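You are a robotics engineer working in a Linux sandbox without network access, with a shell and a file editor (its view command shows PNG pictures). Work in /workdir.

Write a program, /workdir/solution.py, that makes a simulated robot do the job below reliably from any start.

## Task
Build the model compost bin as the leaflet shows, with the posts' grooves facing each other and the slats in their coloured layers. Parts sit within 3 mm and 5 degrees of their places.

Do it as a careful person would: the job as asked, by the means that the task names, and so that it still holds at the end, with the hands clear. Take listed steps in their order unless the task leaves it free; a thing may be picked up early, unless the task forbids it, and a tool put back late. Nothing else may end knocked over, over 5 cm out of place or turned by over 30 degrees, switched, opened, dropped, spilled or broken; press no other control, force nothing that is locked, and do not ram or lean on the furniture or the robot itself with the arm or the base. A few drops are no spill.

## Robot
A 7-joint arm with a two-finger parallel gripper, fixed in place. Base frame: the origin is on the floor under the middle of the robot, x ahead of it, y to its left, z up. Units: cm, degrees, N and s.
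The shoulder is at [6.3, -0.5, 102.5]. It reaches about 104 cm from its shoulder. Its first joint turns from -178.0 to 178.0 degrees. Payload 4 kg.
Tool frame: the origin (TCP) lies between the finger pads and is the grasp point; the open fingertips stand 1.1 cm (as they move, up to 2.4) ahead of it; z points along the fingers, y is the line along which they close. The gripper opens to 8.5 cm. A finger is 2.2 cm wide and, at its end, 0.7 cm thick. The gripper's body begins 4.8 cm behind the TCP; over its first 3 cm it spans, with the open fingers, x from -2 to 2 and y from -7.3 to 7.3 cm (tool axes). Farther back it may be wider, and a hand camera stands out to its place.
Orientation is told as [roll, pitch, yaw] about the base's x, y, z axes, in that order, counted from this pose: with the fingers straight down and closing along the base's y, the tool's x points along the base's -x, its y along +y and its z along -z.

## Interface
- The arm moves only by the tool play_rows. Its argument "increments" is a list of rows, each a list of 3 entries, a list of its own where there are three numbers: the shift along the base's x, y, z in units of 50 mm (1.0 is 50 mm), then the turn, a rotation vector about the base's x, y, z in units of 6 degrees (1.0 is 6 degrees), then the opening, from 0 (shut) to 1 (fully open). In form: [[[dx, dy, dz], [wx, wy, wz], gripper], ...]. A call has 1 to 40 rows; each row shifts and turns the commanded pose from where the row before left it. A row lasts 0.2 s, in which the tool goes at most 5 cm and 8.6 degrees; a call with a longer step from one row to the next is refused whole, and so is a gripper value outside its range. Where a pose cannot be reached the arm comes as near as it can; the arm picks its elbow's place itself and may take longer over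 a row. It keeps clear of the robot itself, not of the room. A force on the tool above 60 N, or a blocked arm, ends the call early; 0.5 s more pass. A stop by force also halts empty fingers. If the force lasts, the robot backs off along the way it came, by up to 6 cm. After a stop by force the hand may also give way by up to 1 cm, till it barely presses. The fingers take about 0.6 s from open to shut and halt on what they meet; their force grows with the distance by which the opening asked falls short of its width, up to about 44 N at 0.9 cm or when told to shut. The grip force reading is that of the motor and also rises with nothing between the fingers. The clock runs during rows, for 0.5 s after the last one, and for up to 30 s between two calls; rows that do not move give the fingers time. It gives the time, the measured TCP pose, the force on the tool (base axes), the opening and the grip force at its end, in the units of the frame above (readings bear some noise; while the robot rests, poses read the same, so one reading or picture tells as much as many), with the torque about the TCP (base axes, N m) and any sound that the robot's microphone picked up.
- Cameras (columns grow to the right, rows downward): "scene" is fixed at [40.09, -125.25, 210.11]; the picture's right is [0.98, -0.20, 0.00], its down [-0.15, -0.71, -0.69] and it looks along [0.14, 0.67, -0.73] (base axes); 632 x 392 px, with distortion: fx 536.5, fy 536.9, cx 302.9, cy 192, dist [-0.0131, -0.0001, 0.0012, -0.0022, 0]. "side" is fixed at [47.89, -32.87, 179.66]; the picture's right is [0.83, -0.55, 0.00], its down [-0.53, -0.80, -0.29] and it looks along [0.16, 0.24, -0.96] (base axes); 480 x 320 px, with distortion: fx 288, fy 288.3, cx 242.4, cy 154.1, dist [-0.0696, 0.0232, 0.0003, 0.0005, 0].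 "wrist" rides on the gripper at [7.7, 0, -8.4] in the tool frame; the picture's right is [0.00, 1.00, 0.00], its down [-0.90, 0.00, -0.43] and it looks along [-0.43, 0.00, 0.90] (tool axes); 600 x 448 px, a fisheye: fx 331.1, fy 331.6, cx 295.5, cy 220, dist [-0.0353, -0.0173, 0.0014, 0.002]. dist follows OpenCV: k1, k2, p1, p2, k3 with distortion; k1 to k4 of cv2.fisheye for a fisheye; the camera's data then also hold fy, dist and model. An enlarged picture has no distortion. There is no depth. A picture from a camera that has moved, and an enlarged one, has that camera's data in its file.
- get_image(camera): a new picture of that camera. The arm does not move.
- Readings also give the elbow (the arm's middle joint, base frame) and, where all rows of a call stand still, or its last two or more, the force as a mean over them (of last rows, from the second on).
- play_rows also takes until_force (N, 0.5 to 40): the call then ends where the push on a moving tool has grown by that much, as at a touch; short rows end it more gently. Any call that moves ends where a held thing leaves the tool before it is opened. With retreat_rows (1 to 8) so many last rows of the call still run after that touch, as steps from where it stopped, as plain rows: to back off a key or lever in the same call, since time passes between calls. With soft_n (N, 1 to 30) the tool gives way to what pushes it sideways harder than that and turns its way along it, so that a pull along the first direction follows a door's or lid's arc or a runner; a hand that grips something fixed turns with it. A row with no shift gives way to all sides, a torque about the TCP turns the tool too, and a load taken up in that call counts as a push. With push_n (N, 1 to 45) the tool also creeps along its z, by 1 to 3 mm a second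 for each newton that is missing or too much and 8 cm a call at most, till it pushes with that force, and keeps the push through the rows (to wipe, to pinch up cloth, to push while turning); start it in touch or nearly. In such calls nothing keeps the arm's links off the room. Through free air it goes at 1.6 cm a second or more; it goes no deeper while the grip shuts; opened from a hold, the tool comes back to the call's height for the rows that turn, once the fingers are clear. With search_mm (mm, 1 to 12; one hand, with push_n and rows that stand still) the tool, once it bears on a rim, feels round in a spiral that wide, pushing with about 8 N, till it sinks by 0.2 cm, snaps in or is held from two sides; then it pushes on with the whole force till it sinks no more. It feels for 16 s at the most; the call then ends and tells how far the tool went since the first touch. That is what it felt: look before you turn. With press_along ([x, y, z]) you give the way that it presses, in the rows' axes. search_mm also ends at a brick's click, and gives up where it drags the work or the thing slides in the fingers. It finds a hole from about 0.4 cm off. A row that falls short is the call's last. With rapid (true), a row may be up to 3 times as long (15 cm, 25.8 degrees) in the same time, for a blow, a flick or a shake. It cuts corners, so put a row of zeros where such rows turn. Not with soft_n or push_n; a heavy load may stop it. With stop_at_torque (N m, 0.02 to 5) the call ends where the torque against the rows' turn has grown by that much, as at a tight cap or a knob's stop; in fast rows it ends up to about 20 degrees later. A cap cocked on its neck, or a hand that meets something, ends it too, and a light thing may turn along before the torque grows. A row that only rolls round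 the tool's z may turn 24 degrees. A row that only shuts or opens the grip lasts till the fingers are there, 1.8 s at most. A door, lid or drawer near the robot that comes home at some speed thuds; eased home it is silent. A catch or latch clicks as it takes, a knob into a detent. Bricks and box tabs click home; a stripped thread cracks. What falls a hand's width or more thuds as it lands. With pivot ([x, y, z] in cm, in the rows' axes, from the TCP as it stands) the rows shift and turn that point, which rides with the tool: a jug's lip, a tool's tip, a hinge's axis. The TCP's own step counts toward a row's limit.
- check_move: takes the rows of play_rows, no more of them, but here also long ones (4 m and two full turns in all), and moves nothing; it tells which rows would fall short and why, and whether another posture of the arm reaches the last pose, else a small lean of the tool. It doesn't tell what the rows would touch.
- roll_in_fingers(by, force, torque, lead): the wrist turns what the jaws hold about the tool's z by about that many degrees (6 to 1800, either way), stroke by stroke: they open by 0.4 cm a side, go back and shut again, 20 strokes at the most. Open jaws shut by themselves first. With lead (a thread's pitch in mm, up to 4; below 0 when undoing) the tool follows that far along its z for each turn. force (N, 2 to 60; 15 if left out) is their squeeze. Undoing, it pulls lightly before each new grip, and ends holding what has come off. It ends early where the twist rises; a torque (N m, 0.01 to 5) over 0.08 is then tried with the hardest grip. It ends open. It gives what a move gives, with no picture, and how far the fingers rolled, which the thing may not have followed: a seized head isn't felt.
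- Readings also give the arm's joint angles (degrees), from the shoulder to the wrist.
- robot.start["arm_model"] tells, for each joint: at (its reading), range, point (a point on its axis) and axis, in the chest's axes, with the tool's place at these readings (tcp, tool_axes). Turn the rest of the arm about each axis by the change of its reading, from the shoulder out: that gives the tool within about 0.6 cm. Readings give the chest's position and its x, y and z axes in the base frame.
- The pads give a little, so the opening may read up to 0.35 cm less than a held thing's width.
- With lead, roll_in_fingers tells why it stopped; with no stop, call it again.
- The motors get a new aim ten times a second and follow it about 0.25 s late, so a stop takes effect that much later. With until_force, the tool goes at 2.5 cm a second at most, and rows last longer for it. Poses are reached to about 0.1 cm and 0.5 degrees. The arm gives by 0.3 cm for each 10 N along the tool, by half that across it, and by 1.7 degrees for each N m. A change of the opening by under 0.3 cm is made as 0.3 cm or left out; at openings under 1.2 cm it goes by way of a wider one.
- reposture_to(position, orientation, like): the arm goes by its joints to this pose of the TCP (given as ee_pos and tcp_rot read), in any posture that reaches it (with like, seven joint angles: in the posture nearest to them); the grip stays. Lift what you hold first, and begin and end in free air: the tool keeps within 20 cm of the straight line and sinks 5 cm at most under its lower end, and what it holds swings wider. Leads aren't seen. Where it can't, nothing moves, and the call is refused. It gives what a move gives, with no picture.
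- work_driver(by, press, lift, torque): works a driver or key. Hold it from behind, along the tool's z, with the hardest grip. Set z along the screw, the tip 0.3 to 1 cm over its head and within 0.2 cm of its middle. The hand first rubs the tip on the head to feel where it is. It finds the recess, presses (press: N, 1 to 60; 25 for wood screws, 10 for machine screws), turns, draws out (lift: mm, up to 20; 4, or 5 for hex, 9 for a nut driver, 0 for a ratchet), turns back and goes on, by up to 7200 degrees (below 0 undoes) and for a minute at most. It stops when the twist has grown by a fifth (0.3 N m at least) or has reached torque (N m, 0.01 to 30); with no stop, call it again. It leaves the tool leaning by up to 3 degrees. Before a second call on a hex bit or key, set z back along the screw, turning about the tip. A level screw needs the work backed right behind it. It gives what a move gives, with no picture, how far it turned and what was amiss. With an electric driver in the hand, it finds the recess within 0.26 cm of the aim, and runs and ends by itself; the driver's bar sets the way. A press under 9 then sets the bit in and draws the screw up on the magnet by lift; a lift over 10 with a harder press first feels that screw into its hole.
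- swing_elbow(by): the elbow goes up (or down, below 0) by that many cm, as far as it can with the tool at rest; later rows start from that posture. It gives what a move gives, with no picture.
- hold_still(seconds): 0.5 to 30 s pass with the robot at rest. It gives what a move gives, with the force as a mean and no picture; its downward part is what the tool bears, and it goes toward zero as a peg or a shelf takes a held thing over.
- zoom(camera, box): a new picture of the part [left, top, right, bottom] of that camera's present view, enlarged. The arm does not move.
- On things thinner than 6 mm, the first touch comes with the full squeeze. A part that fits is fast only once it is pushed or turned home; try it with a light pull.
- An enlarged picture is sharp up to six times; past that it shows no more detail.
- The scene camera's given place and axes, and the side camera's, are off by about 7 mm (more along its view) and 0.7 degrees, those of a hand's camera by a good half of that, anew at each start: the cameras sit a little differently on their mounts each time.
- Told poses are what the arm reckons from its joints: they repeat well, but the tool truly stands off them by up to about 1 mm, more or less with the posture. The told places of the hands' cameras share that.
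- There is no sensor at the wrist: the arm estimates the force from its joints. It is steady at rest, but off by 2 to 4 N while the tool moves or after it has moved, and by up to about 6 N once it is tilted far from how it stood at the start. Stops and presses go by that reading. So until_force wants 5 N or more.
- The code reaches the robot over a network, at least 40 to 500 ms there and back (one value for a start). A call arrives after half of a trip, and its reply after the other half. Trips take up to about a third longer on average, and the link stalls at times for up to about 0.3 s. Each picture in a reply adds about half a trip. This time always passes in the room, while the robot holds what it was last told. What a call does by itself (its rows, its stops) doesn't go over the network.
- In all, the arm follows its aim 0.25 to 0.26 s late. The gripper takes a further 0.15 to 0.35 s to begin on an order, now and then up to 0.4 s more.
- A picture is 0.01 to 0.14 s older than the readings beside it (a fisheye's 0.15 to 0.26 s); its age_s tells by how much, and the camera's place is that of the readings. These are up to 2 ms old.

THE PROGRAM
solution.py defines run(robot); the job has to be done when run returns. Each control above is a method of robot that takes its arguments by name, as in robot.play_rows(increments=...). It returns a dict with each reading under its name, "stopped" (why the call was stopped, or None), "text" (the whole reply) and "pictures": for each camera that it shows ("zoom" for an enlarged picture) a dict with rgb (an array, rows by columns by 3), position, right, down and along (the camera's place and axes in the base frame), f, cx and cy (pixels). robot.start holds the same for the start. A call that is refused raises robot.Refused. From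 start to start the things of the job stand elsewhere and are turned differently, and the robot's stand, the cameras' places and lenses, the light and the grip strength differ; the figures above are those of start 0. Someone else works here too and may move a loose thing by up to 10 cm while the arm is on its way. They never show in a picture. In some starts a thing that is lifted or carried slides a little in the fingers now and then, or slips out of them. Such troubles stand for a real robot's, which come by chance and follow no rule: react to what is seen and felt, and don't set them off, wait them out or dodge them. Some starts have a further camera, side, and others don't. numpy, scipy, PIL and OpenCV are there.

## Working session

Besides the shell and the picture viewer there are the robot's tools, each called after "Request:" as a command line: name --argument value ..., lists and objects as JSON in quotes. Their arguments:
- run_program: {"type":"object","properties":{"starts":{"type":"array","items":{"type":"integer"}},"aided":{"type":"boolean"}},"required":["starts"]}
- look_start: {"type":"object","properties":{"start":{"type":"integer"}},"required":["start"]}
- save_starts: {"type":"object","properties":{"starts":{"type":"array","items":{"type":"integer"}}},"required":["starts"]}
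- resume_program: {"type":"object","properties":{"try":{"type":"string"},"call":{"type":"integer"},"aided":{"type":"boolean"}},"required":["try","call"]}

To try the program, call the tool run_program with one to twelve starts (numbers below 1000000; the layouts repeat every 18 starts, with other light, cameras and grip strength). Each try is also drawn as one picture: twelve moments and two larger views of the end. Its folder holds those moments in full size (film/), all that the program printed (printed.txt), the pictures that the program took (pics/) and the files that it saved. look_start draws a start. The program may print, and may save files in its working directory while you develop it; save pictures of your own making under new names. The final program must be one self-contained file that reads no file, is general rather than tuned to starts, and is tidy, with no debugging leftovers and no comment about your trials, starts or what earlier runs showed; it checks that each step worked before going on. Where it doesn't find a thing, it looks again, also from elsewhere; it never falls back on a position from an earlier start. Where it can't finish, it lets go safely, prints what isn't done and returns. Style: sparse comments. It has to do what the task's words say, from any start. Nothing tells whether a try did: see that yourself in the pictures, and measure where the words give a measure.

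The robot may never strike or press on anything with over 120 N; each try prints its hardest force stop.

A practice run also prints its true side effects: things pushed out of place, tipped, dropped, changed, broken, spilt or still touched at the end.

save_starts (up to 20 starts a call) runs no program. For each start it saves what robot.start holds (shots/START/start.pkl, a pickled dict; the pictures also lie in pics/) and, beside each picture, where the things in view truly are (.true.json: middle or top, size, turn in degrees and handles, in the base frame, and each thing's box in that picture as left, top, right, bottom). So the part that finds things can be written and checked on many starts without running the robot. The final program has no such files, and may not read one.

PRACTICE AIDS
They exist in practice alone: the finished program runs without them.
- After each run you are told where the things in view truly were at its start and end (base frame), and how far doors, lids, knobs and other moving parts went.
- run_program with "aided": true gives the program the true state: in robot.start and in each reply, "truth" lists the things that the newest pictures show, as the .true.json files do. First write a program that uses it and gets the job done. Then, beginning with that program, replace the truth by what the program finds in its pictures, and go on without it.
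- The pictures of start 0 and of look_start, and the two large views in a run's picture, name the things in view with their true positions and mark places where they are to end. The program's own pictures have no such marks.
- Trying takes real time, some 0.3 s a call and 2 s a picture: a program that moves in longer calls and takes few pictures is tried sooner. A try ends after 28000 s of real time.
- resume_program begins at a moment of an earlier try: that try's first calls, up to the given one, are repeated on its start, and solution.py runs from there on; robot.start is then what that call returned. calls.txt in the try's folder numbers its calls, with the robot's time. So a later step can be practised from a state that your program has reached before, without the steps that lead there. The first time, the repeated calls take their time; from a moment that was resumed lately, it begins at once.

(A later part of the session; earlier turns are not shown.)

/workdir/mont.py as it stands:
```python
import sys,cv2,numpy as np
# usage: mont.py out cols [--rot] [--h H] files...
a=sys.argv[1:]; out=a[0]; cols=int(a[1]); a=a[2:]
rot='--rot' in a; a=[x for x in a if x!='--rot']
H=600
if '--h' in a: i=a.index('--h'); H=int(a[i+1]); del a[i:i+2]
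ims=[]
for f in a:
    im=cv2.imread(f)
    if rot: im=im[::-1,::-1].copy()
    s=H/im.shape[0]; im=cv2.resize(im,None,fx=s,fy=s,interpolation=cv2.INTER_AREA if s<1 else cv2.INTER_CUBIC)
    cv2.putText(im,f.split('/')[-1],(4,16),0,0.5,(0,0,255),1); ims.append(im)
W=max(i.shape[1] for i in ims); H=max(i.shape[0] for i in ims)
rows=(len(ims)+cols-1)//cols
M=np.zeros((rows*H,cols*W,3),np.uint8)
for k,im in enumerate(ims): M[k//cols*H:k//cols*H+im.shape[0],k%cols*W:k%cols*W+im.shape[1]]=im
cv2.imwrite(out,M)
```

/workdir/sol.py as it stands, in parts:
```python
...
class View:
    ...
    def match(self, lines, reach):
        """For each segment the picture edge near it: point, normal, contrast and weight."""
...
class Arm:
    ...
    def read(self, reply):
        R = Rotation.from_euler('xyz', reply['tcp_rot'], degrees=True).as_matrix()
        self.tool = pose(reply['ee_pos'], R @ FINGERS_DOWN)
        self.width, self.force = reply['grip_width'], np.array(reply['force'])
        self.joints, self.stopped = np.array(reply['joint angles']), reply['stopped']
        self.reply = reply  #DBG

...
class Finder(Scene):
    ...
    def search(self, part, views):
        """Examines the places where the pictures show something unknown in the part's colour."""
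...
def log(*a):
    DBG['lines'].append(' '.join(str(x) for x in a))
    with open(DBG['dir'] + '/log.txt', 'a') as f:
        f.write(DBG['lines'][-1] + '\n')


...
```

```bash
cd /workdir && for s in 1 2 9 12 14 15 17; do echo "-- $s: $(grep -c '^==' runs/019_start$s/log.txt) moves; lowered: $(grep lowered runs/019_start$s/log.txt | awk '{printf "%s ", $3}')"; done; n=$(grep -n "TROUBLE" runs/019_start15/log.txt | head -1 | cut -d: -f1); sed -n "$((n-125)),$((n+3))p" runs/019_start15/log.txt | grep -v colour | cut -c1-190
```

```text
-- 1: 19 moves; lowered: 0.08 0.11 0.07 0.14 1.34 -0.04 -0.07 -0.08 -0.07 -0.04 -0.07 0.01 -0.05 -0.04 -0.04 -0.02 -0.02 -0.06 -0.01 0.12 
-- 2: 19 moves; lowered: 0.09 0.09 0.11 0.11 -0.05 0.29 -0.06 -0.05 -0.01 -0.07 -0.05 0.07 -0.09 -0.06 0.01 -0.05 -0.03 -0.01 0.01 
-- 9: 20 moves; lowered: 0.09 0.05 0.09 0.10 0.05 -0.09 -0.00 -0.04 -0.11 -0.09 -0.09 -0.08 -0.12 -0.07 -0.07 -0.06 -0.08 -0.04 -0.01 0.07 
-- 12: 20 moves; lowered: 0.10 0.13 0.12 0.12 -0.12 -0.06 -0.06 -0.06 0.07 -0.08 -0.11 -0.06 -0.03 -0.07 -0.06 -0.05 -0.05 -0.02 -0.14 0.06 
-- 14: 20 moves; lowered: 0.15 0.14 0.08 0.07 0.08 -0.10 -0.02 -0.05 -0.04 -0.04 -0.09 -0.10 -0.09 -0.06 -0.08 -0.05 -0.07 0.03 -0.11 0.12 
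-- 15: 23 moves; lowered: 0.10 1.44 0.08 0.06 0.11 -0.13 -0.11 -0.09 -0.07 7.99 8.04 9.54 9.55 9.73 3.01 9.47 9.59 0.74 0.05 -0.02 -0.04 -0.08 -0.09 -0.11 -0.10 -0.07 -0.08 -0.10 -0.10 -0.03 -0.20 -0.11 
-- 17: 23 moves; lowered: 0.12 0.11 0.07 0.57 -0.02 0.09 2.26 -0.11 -0.07 -0.18 -0.05 -0.08 -0.06 0.04 -0.05 -0.06 -0.12 -0.07 -0.05 -0.08 -0.03 -0.00 0.12 
    h -0.25 [0.08 0.   0.15 0.02 0.11 0.11] [-0.1  2.   8. ] [-0.43, 0.21, 0.18]
  lowered to -0.09 (0, 0)
  [040] refit brown slat share 1.00 shot 59 [ 47.49 -14.24  76.29] -90.1 moved [ 0.1  -0.    0.02 -0.04  0.03 -0.  ]
  adopted ('slat', 3, 0) 0.10 [ 0.1  -0.    0.02 -0.04  0.03 -0.  ]
== ('slat', 0, 0) brown slat [48.47  5.96 76.  ] z0 cost 1.4 leans 10 10 w 0.6 [ 1.75 -0.    4.1 ] t 562.6 real 857 call 264
   elbow [ 40.6  26.3  34.4  97.1  -5.3  62.1 -96.6]
  [041] refit brown slat share 0.82 shot 60 [48.34  5.94 74.39] 89.9 moved [-0.13 -0.02 -0.01 -0.01 -0.02 -0.08]
  closed 0.61 41.1 [ 1.3  0.7 -0.7] [ 0.01  0.01 -0.03  0.11 -0.26  0.09]
   carry 44 heights 3.1 4.0 16.9
  [042] refit post share 1.00 shot 61 [ 47.35 -21.22  74.77] -0.1 moved [-0.02  0.05 -0.01 -0.03 -0.06  0.21]
  [043] refit post share 1.00 shot 62 [ 61.37 -21.15  74.77] 89.6 moved [ 0.12  0.08  0.01  0.17  0.03 -0.42]
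     tight 0.76 loose 0.79 [ 0.01  0.02  0.04  0.   -1.26  0.06]
     truth - prior [ 0.01 -0.01 -0.03] truth - found [ 0.02 -0.03 -0.01] {'size': [12.7, 0.6, 3.2], 'yaw': 0.0, 'tilt': 0, 'foot_top_z': [90.8, 94.0]}
  [044] grip brown slat share 0.76 shot 63 [ 50.37 -28.33  90.78] -180.0 moved [-0.01  0.03 -0.02  0.1  -0.05  0.12]
   settled 1 0.042
    h 9.15 [ 0.07 -0.03 -0.11  0.31  0.26  0.18] [-0.7  1.2 -0.6] [-0.14, 0.02, 0.05]
    h 7.55 [ 0.07 -0.01 -0.12  0.31  0.26  0.18] [0.5 0.6 1.1] [-0.06, 0.26, 0.14]
    h 5.95 [ 0.1  -0.06 -0.16  0.31  0.26  0.18] [0.1 0.4 0.1] [0.05, 0.22, 0.06]
    h 4.35 [ 0.14 -0.03 -0.17  0.31  0.26  0.18] [0.3 1.  0.7] [-0.03, 0.15, 0.1]
    h 2.75 [ 0.11  0.   -0.19  0.31  0.26  0.18] [-0.2 -0.2  1.4] [-0.01, 0.14, 0.04]
    h 1.15 [ 0.12 -0.02 -0.2   0.31  0.26  0.18] [1.2 0.5 0.4] [-0.14, 0.33, 0.02]
    h -0.25 [ 0.12 -0.04  0.09  0.22  0.16  0.17] [-1.2  1.7  5. ] [-0.12, 0.25, 0.05]
  lowered to -0.07 (0, 0)
   off [ 0.07 -0.02 -0.16] [0.32 0.16 0.18] [-36.9  30.1 -14.2  94.5   3.7  47.3  23.4]
  [045] refit brown slat share 1.00 shot 64 [ 54.34 -21.26  76.31] -179.5 moved [-0.   -0.06  0.04  0.01  0.02  0.23]
  adopted ('slat', 0, 0) 0.09 [-0.   -0.06  0.04  0.01  0.02  0.23]
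== ('slat', 2, 0) brown slat [43.46  5.97 76.  ] z0 cost 1.6 leans -15 -15 w 0.6 [ 1.37 -0.    4.07] t 632.2 real 947 call 295
   elbow [ -7.6  21.8 -32.4 105.5  28.1  64.8  52.3]
  [046] refit brown slat share 0.86 shot 65 [43.51  5.94 74.43] 89.6 moved [ 0.04 -0.03  0.03 -0.05  0.01 -0.38]
  [047] refit brown slat share 0.69 shot 66 [43.49  5.98 74.47] 89.9 moved [-0.02  0.03  0.04 -0.13 -0.    0.26]
  [048] refit brown slat share 0.69 shot 66 [43.49  5.98 74.47] 89.9 moved [-0.02  0.03  0.04 -0.13 -0.01  0.25]
  closed 0.61 41.6 [-1.2  1.9  0.4] [ 0.04 -0.01 -0.02  0.26 -0.09  0.02]
   carry 15 heights 3.1 5.3 19.9
  [049] refit post share 0.98 shot 67 [61.31 -7.24 74.7 ] 179.8 moved [ 0.   -0.08 -0.04  0.29 -0.02  0.31]
  [050] refit post share 1.00 shot 68 [47.32 -7.22 74.77] -90.2 moved [-0.08 -0.05 -0.03  0.05 -0.18  0.38]
     tight 0.71 loose 0.83 [-0.15  0.02  0.29 -0.11 -1.95  0.06]
     truth - prior [ 0.03  0.04 -0.02] truth - found [ 0.23  0.02 -0.29] {'size': [12.7, 0.6, 3.2], 'yaw': -179.0, 'tilt': 0, 'foot_top_z': [93.8, 97.0]}
  [051] grip brown slat share 0.83 shot 69 [54.15 -3.69 93.58] 0.5 moved [-0.15  0.02  0.29 -0.11 -1.95  0.06]
   settled 3 0.052
    h 9.15 [ 0.09  0.04 -0.03 -0.22 -0.14 -0.05] [0.5 1.9 0.9] [-0.17, 0.21, 0.21]
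    h 7.55 [ 0.18  0.03  0.39 -0.22 -1.14  0.04] [-1.1  0.8  8.5] [-0.05, -0.29, -0.13]
  lowered to 7.99 (0, 0)
  [052] refit post share 0.98 shot 70 [61.36 -7.28 74.67] 179.7 moved [ 0.05 -0.04 -0.03 -0.02 -0.   -0.08]
  [053] refit post share 1.00 shot 71 [47.37 -7.25 74.79] -90.2 moved [ 0.05 -0.03  0.02 -0.01 -0.11  0.01]
     tight 0.46 loose 0.94 [-0.24  0.01 -0.03 -0.04 10.44 -0.  ]
     truth - prior [ 0.28 -0.05 -0.25] truth - found [ 0.22 -0.06 -0.35] {'size': [12.7, 0.6, 3.2], 'yaw': 180.0, 'tilt': 12, 'foot_top_z': [92.7, 98.5]}
  [054] grip brown slat share 0.94 shot 72 [54.7  -3.77 93.73] -0.2 moved [-0.24  0.01 -0.03 -0.04 10.44 -0.  ]
   settled 2 0.054
    h 9.15 [ 0.06  0.04 -0.   -0.16 -0.28  0.1 ] [-0.4  0.2  0.6] [-0.04, 0.11, 0.13]
    h 7.55 [ 0.21  0.03  0.46 -0.16 -1.18  0.1 ] [-0.8  0.2  7.8] [-0.05, -0.06, 0.1]
  lowered to 8.04 (0, 0)
  [055] refit post share 0.96 shot 73 [61.34 -7.26 74.72] 179.7 moved [-0.02  0.02  0.04  0.04 -0.1  -0.02]
  [056] refit post share 1.00 shot 74 [47.35 -7.22 74.84] -90.2 moved [-0.02  0.03  0.06  0.03  0.01 -0.04]
     tight 0.41 loose 0.88 [-0.14  0.02 -0.67  0.24 12.73  0.13]
     truth - prior [ 0.29 -0.04 -0.49] truth - found [ 0.04 -0.04  0.04] {'size': [12.7, 0.6, 3.2], 'yaw': 180.0, 'tilt': 12, 'foot_top_z': [92.8, 98.6]}
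  [057] grip brown slat share 0.88 shot 75 [55.24 -3.74 94.19] -0.3 moved [-0.14  0.02 -0.67  0.24 12.73  0.13]
   carry 5 heights 12.7 18.1 18.8
   settled 2 0.054
    h 9.15 [ 0.02  0.07  0.3  -0.33  0.78 -0.04] [0.1 0.6 7. ] [-0.18, 0.43, 0.09]
  lowered to 9.54 (1, 0)
  [058] refit post share 0.98 shot 76 [61.36 -7.28 74.82] 179.7 moved [ 0.03 -0.02  0.11  0.06  0.13  0.02]
  [059] refit post share 1.00 shot 77 [47.22 -7.3  74.8 ] -90.4 moved [-0.13 -0.08 -0.05  0.02  0.17 -0.16]
     tight 0.88 loose 0.94 [ 0.03  0.02  0.02  0.03 -1.14 -0.3 ]
     truth - prior [ 0.17 -0.02  0.08] truth - found [ 0.16 -0.04  0.07] {'size': [12.7, 0.6, 3.2], 'yaw': 180.0, 'tilt': 1, 'foot_top_z': [88.1, 91.6]}
  [060] grip brown slat share 0.94 shot 78 [50.28 -0.24 88.35] -0.1 moved [ 0.03  0.02  0.02  0.03 -1.14 -0.3 ]
   carry 5 heights 12.7 18.0 18.0
   settled 0 0.045
    h 9.15 [ 0.2   0.04  0.4  -0.23 -0.67 -0.02] [-1.   0.6  8.1] [-0.08, -0.2, 0.17]
  lowered to 9.55 (-1, 0)
  [061] refit post share 0.98 shot 79 [61.4  -7.26 74.83] 179.7 moved [ 0.03  0.02  0.   -0.03  0.01 -0.03]
  [062] refit post share 1.00 shot 80 [47.24 -7.27 74.8 ] -90.3 moved [ 0.01  0.02  0.01 -0.02  0.04  0.02]
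     tight 0.75 loose 0.91 [-0.02 -0.01 -0.03  0.09  1.42 -0.02]
     truth - prior [ 0.08 -0.03  0.08] truth - found [ 0.07 -0.02  0.09] {'size': [12.7, 0.6, 3.2], 'yaw': 180.0, 'tilt': 1, 'foot_top_z': [88.1, 91.5]}
  [063] grip brown slat share 0.91 shot 81 [50.44 -0.22 88.31] -0.1 moved [-0.02 -0.01 -0.03  0.09  1.42 -0.02]
   carry 4 heights 12.7 18.0 18.0
   settled 3 0.013
    h 9.15 [ 0.13  0.04  0.51 -0.29 -0.29 -0.03] [-1.8  0.2  9.8] [-0.04, 0.02, 0.12]
  lowered to 9.73 (0, 0.7)
  [064] refit post share 0.98 shot 82 [61.4  -7.26 74.85] 179.7 moved [ 0.01  0.    0.02  0.02 -0.05  0.04]
  [065] refit post share 1.00 shot 83 [47.21 -7.29 74.8 ] -90.4 moved [-0.03 -0.01 -0.    0.   -0.   -0.05]
     tight 0.91 loose 0.91 [-0.02  0.01 -0.02 -0.04  0.03 -0.02]
     truth - prior [ 0.07 -0.02  0.1 ] truth - found [ 0.09 -0.04  0.12] {'size': [12.7, 0.6, 3.2], 'yaw': -180.0, 'tilt': 1, 'foot_top_z': [88.2, 91.4]}
  [066] grip brown slat share 0.91 shot 84 [50.4  -0.24 88.35] 0.0 moved [-0.02  0.01 -0.02 -0.04  0.02 -0.01]
   carry 4 heights 12.7 18.0 18.0
   settled 2 0.054
    h 9.15 [ 0.1   0.09 -0.06 -0.23 -0.02 -0.02] [-0.6 -0.1  1.9] [-0.05, -0.04, 0.15]
    h 7.55 [ 0.11  0.08 -0.09 -0.23 -0.02 -0.02] [-0.4  0.5  0.8] [-0.05, -0.07, 0.03]
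    h 5.95 [ 0.11  0.07 -0.07 -0.23 -0.02 -0.02] [0. 0. 0.] [-0.04, 0.16, -0.01]
    h 4.35 [ 0.09  0.11 -0.1  -0.23 -0.02 -0.02] [-0.7  0.4  1.5] [-0.09, -0.17, 0.08]
    h 2.75 [ 0.18  0.09  0.23 -0.32 -0.72 -0.07] [-2.4  0.6  7.4] [-0.23, -0.29, 0.17]
  lowered to 3.01 (0, -0.7)
   off [ 0.07  0.09 -0.18] [-0.23 -0.02 -0.02] [  0.5  55.8   1.3  52.1  -0.3 108.5   0.5]
  [067] refit post share 0.96 shot 85 [61.34 -7.27 74.85] 179.1 moved [-0.06 -0.01  0.   -0.01  0.06 -0.58]
  [068] refit post share 1.00 shot 86 [47.2  -7.28 74.81] -89.7 moved [-0.02  0.01  0.01  0.02 -0.01  0.74]
     tight 0.88 loose 0.88 [ 0.   -0.04 -0.01  0.01  0.02 -0.02]
     truth - prior [ 0.11 -0.1   0.15] truth - found [ 0.11 -0.06  0.16] {'size': [12.7, 0.6, 3.2], 'yaw': -180.0, 'tilt': 1, 'foot_top_z': [88.2, 91.5]}
  [069] grip brown slat share 0.88 shot 87 [50.31 -0.27 88.39] 0.0 moved [-0.   -0.04 -0.01  0.01  0.01 -0.02]
   carry 4 heights 12.7 18.0 18.0
   settled 1 0.037
    h 9.15 [-0.    0.01  0.33 -0.13  0.78  0.01] [1.8 0.3 7.6] [-0.17, 0.69, 0.03]
  lowered to 9.47 (2, 0)
  [070] refit post share 0.98 shot 88 [61.35 -7.29 74.85] 179.2 moved [ 0.01 -0.02  0.   -0.01  0.01  0.02]
  [071] refit post share 1.00 shot 89 [47.16 -7.28 74.81] -89.9 moved [-0.04 -0.01 -0.01 -0.04  0.03 -0.22]
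     tight 0.76 loose 0.91 [ 0.03  0.02 -0.01 -0.05 -1.41  0.03]
     truth - prior [ 0.06 -0.06  0.07] truth - found [ 0.05 -0.08  0.1 ] {'size': [12.7, 0.6, 3.2], 'yaw': -180.0, 'tilt': 2, 'foot_top_z': [88.1, 91.6]}
  [072] grip brown slat share 0.91 shot 90 [50.28 -0.28 88.41] 0.0 moved [ 0.03  0.02 -0.01 -0.05 -1.41  0.03]
   carry 5 heights 12.7 18.0 18.0
   settled 2 0.035
    h 9.15 [ 0.11  0.02  0.42 -0.12 -0.72  0.2 ] [-1.   0.5  8. ] [-0.11, -0.1, 0.0]
  lowered to 9.59 (-2, 0)
TROUBLE the brown slat does not go in t 786.6 call 390 [56.52 -7.31 90.99]
   !! t 790.0 None ['out of reach, approached as far as the arm can: row 4 (row 4: joint 6 at its end (1 is at the shoulder); short by 0.5 cm and 0.0 degrees)']
== rest z90 [63.49  4.33] brown slat [43.51  5.94 76.03] z0 cost 16.8 leans -35 55 w 0.6 [1.89 0.05 3.33] t 790.0 real 1174 call 392
   carry 28 heights 6.2 17.0 18.0
```

```bash
cd /workdir && cat > gs.py <<'EOF'
import re,sys,glob,numpy as np
np.set_printoptions(precision=2,suppress=True,linewidth=200)
rows=[]
for f in sys.argv[1:]:
    L=open(f+'/log.txt').read().splitlines()
    for i,l in enumerate(L):
        m=re.match(r"\s+truth - prior \[(.*?)\] truth - found \[(.*?)\].*'tilt': (\d+)",l)
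        if m and 'slat' in L[i+1]:
            p,q=(np.array(m.group(k).split(),float) for k in (1,2))
            n=re.search(r'\[(\d+)\] grip (\w+) slat share ([\d.]+) shot (\d+).*moved \[(.*)\]',L[i+1])
            mv=np.array(n.group(5).split(),float)
            res=next((x for x in L[i+2:i+16] if 'lowered' in x),'').split()
            t=re.search(r'tight ([\d.]+) loose ([\d.]+)',L[i-1])
            rows.append((f[5:],n.group(1),n.group(2),float(n.group(3)),p,q,mv,res[2] if res else '',t and t.groups(),m.group(3)))
print(len(rows))
P=np.array([r[4] for r in rows]);Q=np.array([r[5] for r in rows])
for r in rows:
    if max(abs(r[4][[0,2]]).max(),abs(r[5][[0,2]]).max())>0.2: print(*r[:4],'prior',r[4],'found',r[5],'rot %.1f'%r[6][4],'low',r[7],r[8],r[9])
EOF
python gs.py runs/019_start{1,2,9,12,14,15,17,6} runs/017_start* runs/016_start* 2>&1 | cut -c1-190
```

```text
245
019_start2 033 brown 0.89 prior [-0.04  0.03  0.4 ] found [-0.   -0.01  0.42] rot -0.1 low 0.29 ('0.89', '0.93') 2
019_start2 056 green 0.97 prior [ 0.05  0.03 -0.05] found [ 0.04  0.04 -0.23] rot -3.0 low -0.07 ('0.90', '0.97') 0
019_start2 067 green 0.89 prior [-0.03  0.04  0.38] found [0.05 0.01 0.27] rot 0.1 low 0.07 ('0.89', '0.89') 3
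019_start15 051 brown 0.83 prior [ 0.03  0.04 -0.02] found [ 0.23  0.02 -0.29] rot -1.9 low 7.99 ('0.71', '0.83') 0
019_start15 054 brown 0.94 prior [ 0.28 -0.05 -0.25] found [ 0.22 -0.06 -0.35] rot 10.4 low 8.04 ('0.46', '0.94') 12
019_start15 057 brown 0.88 prior [ 0.29 -0.04 -0.49] found [ 0.04 -0.04  0.04] rot 12.7 low 9.54 ('0.41', '0.88') 12
019_start15 088 brown 0.75 prior [0.94 0.06 0.08] found [-0.03  0.03 -0.23] rot -2.9 low -0.04 ('0.53', '0.75') 0
019_start17 108 yellow 0.95 prior [-0.35  0.06  0.05] found [ 0.08  0.05 -0.04] rot -0.4 low -0.08 ('0.68', '0.95') 0
019_start6 076 brown 0.5 prior [ 0.3  -0.02 -0.62] found [ 0.36 -0.02  0.73] rot 4.3 low 0.15 ('0.27', '0.50') 38
019_start6 083 brown 0.82 prior [-0.01 -0.06  0.06] found [ 0.11 -0.1  -0.22] rot -1.0 low 1.82 ('0.76', '0.82') 1
019_start6 087 brown 0.68 prior [-0.39 -0.04 -1.34] found [ 0.16 -0.04 -0.85] rot -18.1 low 0.35 ('0.44', '0.68') 32
019_start6 102 green 0.6 prior [ 0.04 -0.08 -1.44] found [ 0.03 -0.06 -1.44] rot -0.0 low 1.65 ('0.60', '0.63') 33
019_start6 105 green 0.83 prior [ 0.05 -0.06 -1.48] found [ 0.85 -0.06 -0.99] rot -15.6 low 1.74 ('0.60', '0.83') 33
019_start6 108 green 0.81 prior [ 0.98 -0.02 -0.98] found [ 1.13 -0.02 -1.13] rot -1.2 low -0.14 ('0.75', '0.81') 32
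019_start6 118 green 0.94 prior [-0.22 -0.03 -0.14] found [ 0.21 -0.07  0.05] rot -13.8 low 0.45 ('0.40', '0.94') 20
019_start6 131 green 0.44 prior [ 0.35 -0.04 -0.01] found [ 0.38 -0.03  0.38] rot -2.5 low 1.21 ('0.29', '0.44') 31
019_start6 133 green 0.7 prior [ 0.34 -0.11 -0.04] found [ 0.8  -0.12  0.91] rot 15.5 low 1.21 ('0.36', '0.70') 29
019_start6 135 green 0.94 prior [ 0.68 -0.07  0.65] found [ 0.13 -0.08 -0.01] rot 4.0 low 0.47 ('0.38', '0.94') 4
019_start6 148 green 0.96 prior [-0.07 -0.02  0.29] found [-0.01 -0.07  0.08] rot -1.1 low -0.08 ('0.89', '0.96') 4
019_start6 154 yellow 0.97 prior [-0.03  0.02  0.24] found [ 0.01 -0.05 -0.14] rot -0.8 low 0.52 ('0.89', '0.97') 0
017_start3 092 yellow 1.0 prior [0.46 0.03 0.14] found [-0.33  0.03 -0.04] rot -2.6 low 3.13 ('0.66', '1.00') 0
017_start3 095 yellow 1.0 prior [-0.29 -0.02 -0.05] found [-0.03 -0.06 -0.06] rot -1.0 low -0.07 ('0.57', '1.00') 0
017_start3 106 yellow 0.78 prior [-0.07 -0.01  0.07] found [-0.6   0.    1.23] rot -3.9 low 1.41 ('0.45', '0.78') 90
017_start3 108 yellow 0.7 prior [-0.58 -0.01  1.21] found [-0.6  -0.02  1.17] rot 0.1 low 1.38 ('0.70', '0.74') 89
017_start3 110 yellow 0.63 prior [-0.56 -0.07  1.16] found [-0.52 -0.06  1.15] rot 0.0 low 1.39 ('0.63', '0.63') 89
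017_start3 112 yellow 0.7 prior [-0.5   0.    1.16] found [-0.5  -0.04  1.1 ] rot 0.1 low 1.34 ('0.70', '0.70') 90
017_start3 114 yellow 0.7 prior [-0.55 -0.01  1.08] found [-0.57  0.02  1.06] rot -0.5 low 1.33 ('0.63', '0.70') 90
017_start3 116 yellow 0.74 prior [-0.55 -0.01  1.11] found [-0.55  0.02  1.16] rot -0.1 low 1.37 ('0.74', '0.74') 89
017_start3 118 yellow 0.67 prior [-0.55  0.02  1.13] found [-0.54 -0.01  1.07] rot 0.1 low 1.33 ('0.67', '0.70') 90
017_start3 120 yellow 0.74 prior [-0.6  -0.04  1.05] found [-0.47 -0.03  1.13] rot 2.5 low 1.43 ('0.63', '0.74') 90
017_start4 087 green 0.96 prior [-0.42 -0.02  0.97] found [-0.09 -0.08  0.39] rot 0.8 low 0.15 ('0.30', '0.96') 5
017_start4 116 yellow 1.0 prior [-0.13  0.05  0.03] found [-0.54  0.01  1.01] rot -2.1 low 1.05 ('0.47', '1.00') 91
017_start4 118 yellow 1.0 prior [-0.55  0.01  1.03] found [-0.57  0.03  1.06] rot 0.1 low 1.05 None 90
017_start4 120 yellow 1.0 prior [-0.55  0.06  1.09] found [-0.54  0.03  1.09] rot 0.1 low 1.03 None 90
017_start4 122 yellow 1.0 prior [-0.59 -0.    1.04] found [-0.59 -0.01  1.04] rot 0.1 low 1.02 None 90
017_start4 124 yellow 0.94 prior [-0.51  0.01  1.07] found [-0.53  0.    1.05] rot 0.1 low 0.97 ('0.94', '0.94') 90
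017_start4 126 yellow 1.0 prior [-0.6  -0.08  1.07] found [-0.59 -0.06  1.07] rot 0.1 low 0.98 None 90
017_start4 128 yellow 1.0 prior [-0.51 -0.03  1.1 ] found [-0.53 -0.05  1.1 ] rot 0.1 low 0.93 None 90
017_start4 130 yellow 1.0 prior [-0.49 -0.02  1.06] found [-0.47 -0.02  1.07] rot 0.1 low 1.23 None 90
017_start4 137 yellow 0.71 prior [ 0.02 -0.04  0.43] found [-0.15  0.    0.03] rot -2.2 low 0.07 ('0.30', '0.71') 90
017_start5 065 brown 0.82 prior [-0.02  0.07  0.28] found [0.02 0.02 0.37] rot -5.3 low 2.17 ('0.65', '0.82') 2
017_start5 068 brown 0.78 prior [-0.38  0.05 -0.45] found [-0.18  0.06 -0.27] rot -18.3 low 1.56 ('0.31', '0.78') 24
017_start5 071 brown 0.87 prior [-0.11 -0.01 -0.82] found [ 0.12 -0.02 -1.03] rot -7.5 low 0.34 ('0.67', '0.87') 24
017_start5 101 yellow 1.0 prior [ 0.1   0.1  -0.08] found [0.02 0.09 0.21] rot -2.6 low 0.14 ('0.92', '1.00') 0
017_start7 037 brown 1.0 prior [-0.21  0.04  0.5 ] found [-0.03  0.06  0.11] rot -1.9 low -0.01 ('0.83', '1.00') 3
017_start8 064 brown 0.89 prior [ 0.16 -0.02  0.48] found [ 0.13 -0.01  0.17] rot 3.3 low 0.07 ('0.66', '0.89') 3
017_start8 070 brown 0.97 prior [0.01 0.07 0.02] found [0.07 0.06 0.21] rot 1.4 low 0.20 ('0.88', '0.97') 0
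016_start0 074 yellow 0.82 prior [-0.13  0.02 -0.05] found [-0.07  0.01  0.47] rot -4.5 low 3.11 ('0.68', '0.82') 0
016_start0 077 yellow 0.71 prior [-0.07 -0.04  0.52] found [-0.09 -0.01  0.51] rot 0.0 low 3.12 ('0.71', '0.72') 4
016_start0 080 yellow 0.92 prior [-0.1  -0.01  0.49] found [-0.04 -0.01  0.35] rot 7.7 low 3.08 ('0.75', '0.92') 4
016_start0 083 yellow 0.96 prior [-0.05  0.07  0.4 ] found [-0.07  0.06  0.39] rot -0.0 low 0.26 None 4
016_start0 099 yellow 0.83 prior [ 0.18 -0.03  0.01] found [0.03 0.   0.43] rot 2.6 low 0.25 ('0.64', '0.83') 0
016_start3 036 brown 0.9 prior [-0.14 -0.02  0.43] found [-0.07 -0.    0.42] rot -0.0 low 0.67 ('0.90', '0.92') 2
016_start3 052 brown 0.64 prior [0.16 0.01 0.29] found [ 0.02 -0.06  0.26] rot -0.0 low 0.19 ('0.64', '0.64') 2
016_start3 077 yellow 0.95 prior [-0.15  0.06  0.47] found [-0.12  0.01  0.45] rot -0.0 low 0.35 ('0.95', '0.96') 1
```

```bash
cd /workdir && python mont.py view/m.png 3 runs/019_start15/f{044,051,054}.jpg runs/019_start6/f{083,087,102}.jpg
```

```text
(no output)
```

View /workdir/view/m.png

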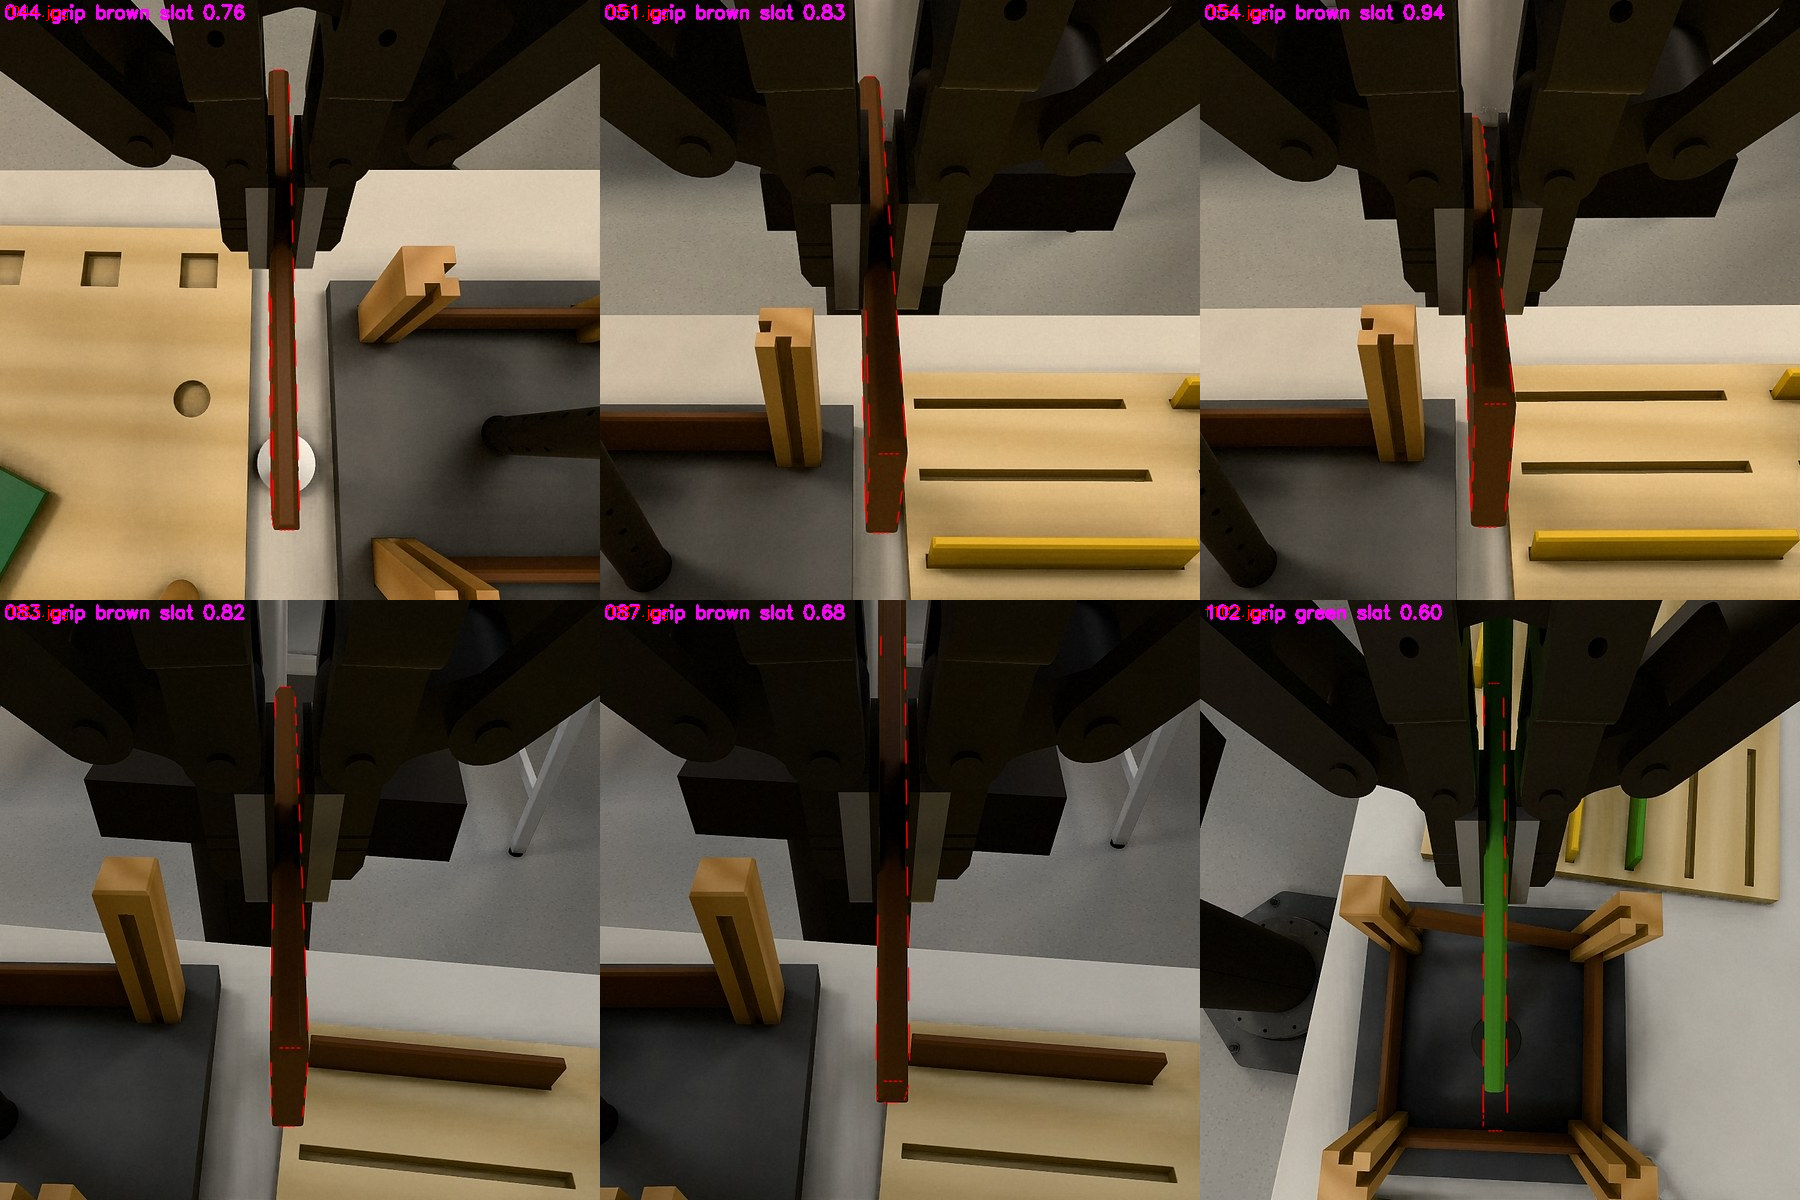

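```bash
cd /workdir && cat > sh.py <<'EOF'
import re,sys,collections,numpy as np
D=collections.defaultdict(list)
for f in sys.argv[1:]:
    L=open(f+'/log.txt').read().splitlines()
    prev=None
    for l in L:
        m=re.search(r'\[(\d+)\] (refit|grip) ([\w ]+?) share ([\d.]+) shot (\d+) \[(.*?)\]',l)
        if not m: continue
        p=np.array(m.group(6).split(),float); name=m.group(3).split()[-1]
        key=(m.group(2),name)
        if prev and prev[0]==(m.group(5),key): D[key].pop(); s=max(float(m.group(4)),prev[1])
        else: s=float(m.group(4))
        prev=((m.group(5),key),s)
        D[key].append((s,f[5:],m.group(1)))
for k,v in sorted(D.items()):
    s=np.array([x[0] for x in v]); print(k,len(s),np.percentile(s,[0,1,5,25,50]).round(2),[x for x in sorted(v)[:(12 if k==('refit','post') else 5)]])
EOF
python sh.py runs/019_start{1,2,9,12,14,15,16,17} runs/017_start* runs/016_start*
```

```text
('grip', 'lid') 14 [0.85 0.85 0.86 0.88 0.91] [(0.85, '019_start9', '094'), (0.87, '017_start7', '112'), (0.87, '019_start14', '089'), (0.88, '017_start4', '147'), (0.88, '019_start12', '092')]
('grip', 'post') 87 [0.63 0.65 0.79 0.95 0.97] [(0.63, '017_start11', '022'), (0.65, '019_start16', '006'), (0.72, '017_start10', '025'), (0.74, '019_start17', '021'), (0.77, '017_start13', '007')]
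('grip', 'slat') 240 [0.63 0.67 0.76 0.86 0.92] [(0.63, '017_start3', '110'), (0.64, '016_start3', '052'), (0.67, '017_start3', '118'), (0.68, '019_start9', '044'), (0.7, '017_start3', '108')]
('grip', 'thermometer') 23 [0.74 0.75 0.79 0.83 0.88] [(0.74, '017_start4', '151'), (0.79, '019_start9', '097'), (0.81, '017_start5', '128'), (0.81, '019_start12', '096'), (0.82, '017_start4', '156')]
('grip', 'tube') 26 [0.51 0.53 0.6  0.72 0.77] [(0.51, '017_start7', '026'), (0.58, '017_start13', '035'), (0.64, '017_start4', '036'), (0.69, '016_start3', '026'), (0.69, '019_start14', '025')]
('refit', 'base') 11 [0.91 0.92 0.96 1.   1.  ] [(0.91, '017_start13', '064'), (1.0, '016_start3', '104'), (1.0, '016_start3', '108'), (1.0, '016_start3', '115'), (1.0, '016_start3', '122')]
('refit', 'hole') 26 [0.96 0.97 1.   1.   1.  ] [(0.96, '017_start7', '025'), (1.0, '016_start0', '025'), (1.0, '016_start3', '025'), (1.0, '017_start10', '039'), (1.0, '017_start11', '036')]
('refit', 'lid') 38 [0.85 0.86 0.88 0.92 0.96] [(0.85, '019_start14', '090'), (0.88, '019_start15', '138'), (0.88, '019_start2', '098'), (0.89, '016_start0', '108'), (0.89, '017_start5', '121')]
('refit', 'post') 643 [0.12 0.87 0.93 0.99 1.  ] [(0.12, '019_start17', '025'), (0.35, '019_start17', '023'), (0.75, '017_start4', '140'), (0.87, '017_start10', '060'), (0.87, '019_start1', '044'), (0.87, '019_start1', '048'), (0.87, '019_start14', '034'), (0.87, '019_start17', '030'), (0.89, '017_start4', '042'), (0.89, '019_start17', '027'), (0.89, '019_start17', '033'), (0.9, '019_start15', '038')]
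('refit', 'slat') 456 [0.04 0.55 0.66 0.82 1.  ] [(0.04, '019_start16', '047'), (0.05, '019_start16', '045'), (0.5, '017_start13', '058'), (0.53, '017_start13', '050'), (0.53, '017_start5', '044')]
('refit', 'slot') 19 [0.97 0.97 0.97 0.97 1.  ] [(0.97, '017_start4', '115'), (0.97, '017_start4', '117'), (0.97, '017_start4', '119'), (0.97, '017_start4', '121'), (0.97, '017_start4', '123')]
('refit', 'socket') 86 [0.64 0.64 0.68 0.82 1.  ] [(0.64, '017_start10', '024'), (0.64, '017_start13', '006'), (0.64, '017_start3', '011'), (0.64, '017_start4', '016'), (0.68, '017_start13', '009')]
('refit', 'thermometer') 58 [0.08 0.09 0.57 0.8  0.9 ] [(0.08, '016_start3', '102'), (0.09, '016_start3', '100'), (0.56, '017_start10', '116'), (0.57, '017_start10', '112'), (0.72, '019_start12', '098')]
('refit', 'tube') 93 [0.28 0.34 0.56 0.8  0.88] [(0.28, '017_start3', '143'), (0.34, '017_start3', '141'), (0.42, '017_start11', '039'), (0.5, '016_start0', '104'), (0.54, '017_start7', '124')]
```

```bash
cd /workdir && n=$(grep -n "TROUBLE" runs/019_start17/log.txt | head -1 | cut -d: -f1); sed -n "$((n-40)),$((n+75))p" runs/019_start17/log.txt | grep -v "colour\|    h " | cut -c1-220;  python mont.py view/m.png 3 runs/019_start17/f{021,023,025}.jpg runs/017_start4/f140.jpg runs/019_start6/f{035,026}.jpg
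```

```text
  [019] refit post share 1.00 shot 39 [ 54.42 -22.17  74.37] -2.2 moved [ 0.01  0.04 -0.01  0.07 -0.04  0.02]
  closed 2.41 28.0 [ 0.3  2.9 -0.6] [ 0.08 -0.06  0.08  0.04 -0.12  0.28]
   carry 23 heights 3.0 4.0 4.7
  [020] refit socket share 0.75 shot 40 [71.43  2.5  76.17] 176.1 moved [ 0.02 -0.08  0.   -0.   -0.    0.05]
     tight 0.38 loose 0.74 [-1.44  0.02 -1.11 -0.22 -4.62 -0.2 ]
  [021] grip post share 0.74 shot 41 [67.93  0.76 79.91] 176.5 moved [-1.44  0.02 -1.11 -0.22 -4.62 -0.2 ]
   off [0.15 0.18 1.56] [-0.    0.17 -0.09] [ -6.5  59.2 -23.2  46.8  15.7  76.3  76.2]
   off [ 0.1   0.5  -0.14] [ 0.44 -0.66  0.25] [ -6.9  59.4 -23.4  49.9  15.7  72.4  76.2]
   settled 10 0.013
  lowered to 0.57 (0, 0)
   off [-0.13 -0.67 -1.3 ] [-0.59  0.41 -0.27] [ -6.8  58.5 -22.5  49.3  15.6  74.7  75.9]
  [022] refit post share 0.25 shot 42 [70.88  3.11 74.71] 86.0 moved [ -0.55   0.61   0.04   0.02  -0.01 -90.12]
  [023] refit post share 0.35 shot 42 [70.57  3.89 74.71] 82.5 moved [ -0.87   1.4    0.05   0.07  -0.08 -93.61]
  [024] refit post share 0.08 shot 43 [71.55  2.52 74.63] 173.1 moved [ 0.12  0.02 -0.04 -0.47 -0.32 -2.99]
  [025] refit post share 0.12 shot 43 [70.83  3.8  74.68] -107.8 moved [-0.6   1.3   0.01  0.41  0.1  76.05]
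TROUBLE the post is not where it was t 401.0 call 173 [74.65  0.45 91.25]
   lump post [71.43  2.5  81.72] shots 43 47 (array([71.07,  7.43, 77.88]), array([ 0.1 ,  0.97, -0.2 ]))
   lump post [71.07  7.43 79.55] shots 47 51 (array([71.06,  7.4 , 77.95]), array([ 0.1 ,  0.98, -0.19]))
  [026] examine post share 0.81 shot 51 [70.46  2.18 77.91] 88.5 moved [ -0.04   0.04   0.03  23.12 176.37 -23.21]
   keep post 0.81 gap -0.02 [71.18  7.63 77.18] [0.   0.13 0.99] [ 0.13  0.98 -0.13] truth - found [ 0.12 -0.03 -0.08] {'name': 'grooved post', 'size': [2.4, 2.4, 11.1], 'yaw': 172.0, 'tilt': 98, 'foot_top_z': [75.2, 79.
== rest z90 [63.31 -6.88] post [71.18  7.63 77.18] z98 cost 27.9 leans 17 25 w 2.4 [ 1.89 -0.    5.72] t 456.3 real 636 call 200
  [027] refit post share 0.89 shot 52 [70.49  2.15 77.86] 88.6 moved [ 0.03 -0.03 -0.05  0.01 -0.    0.03]
  closed 2.41 27.7 [-1.6  0.1 -0.9] [-0.15 -0.04  0.03  0.19 -0.08  0.16]
   carry 9 heights 4.1 5.5 6.0
   off [-0.09 -0.12  0.09] [-0.17  0.1   0.  ] [-29.4  50.8 -28.2  81.3  -3.   43.6  74.2]
   elbow [-29.8  51.  -28.6  81.7  -3.2  42.9  74.6]
     tight 0.85 loose 0.85 [-0.01 -0.02  0.09  0.17  0.14 -0.4 ]
     truth - prior [ 0.02  0.09 -0.  ] truth - found [ 0.02  0.1  -0.06] {'size': [2.4, 2.4, 11.1], 'yaw': 150.0, 'tilt': 90, 'foot_top_z': [79.2, 81.6]}
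  [028] grip post share 0.85 shot 53 [63.27 -6.87 80.3 ] -123.3 moved [-0.   -0.02  0.06  0.17  0.05 -0.41]
  lowered to -0.02 (0, 0)
   lump post [66.08 -2.07 81.72] shots 53 57 (array([66.  , -2.02, 78.34]), array([-0.5 , -0.87,  0.02]))
  [029] examine post share 0.83 shot 57 [63.27 -6.77 77.46] 41.8 moved [ -0.01   0.01   0.12  90.16 155.78   0.28]
   keep post 0.83 gap 0.03 [66.05 -1.97 77.45] [0. 0. 1.] [ 0.5   0.87 -0.  ] truth - found [ 0.05 -0.13 -0.05] {'name': 'grooved post', 'size': [2.4, 2.4, 11.1], 'yaw': 150.0, 'tilt': 90, 'foot_top_z': [76.2, 78.6]}
== rest z0 [ 53.68 -42.59] post [66.05 -1.97 77.45] z90 cost 14.0 leans -25 65 w 2.4 [ 1.89 -0.   10.48] t 524.7 real 707 call 231
  [030] refit post share 0.87 shot 58 [63.26 -6.88 77.43] 21.0 moved [-0.01 -0.11 -0.03  0.08 -0.02  0.02]
  [031] refit post share 0.92 shot 59 [63.28 -6.88 77.37] -105.1 moved [ 0.02 -0.   -0.07  0.32 -0.19  0.  ]
  closed 2.41 27.6 [-1.3  2.1 -0.4] [-0.11  0.01  0.09  0.13 -0.17  0.05]
   carry 40 heights 3.0 4.3 5.9
   !! t 555.5 stopped in row 30: the held thing left the tool; the commanded pose is now the measured one ['stopped in row 30: the held thing left the tool; the commanded pose is now the measured one']
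TROUBLE a part slipped out of the fingers t 555.5 call 241 [ 65.19 -12.95  89.13]
   lump post [ 64.48 -14.93  79.55] shots 59 63 (array([60.41, -9.07, 81.45]), array([-0.4 , -0.  ,  0.92]))
   lump post [60.41 -9.07 81.72] shots 63 67 (array([60.5 , -9.08, 81.4 ]), array([-0.39, -0.  ,  0.92]))
```

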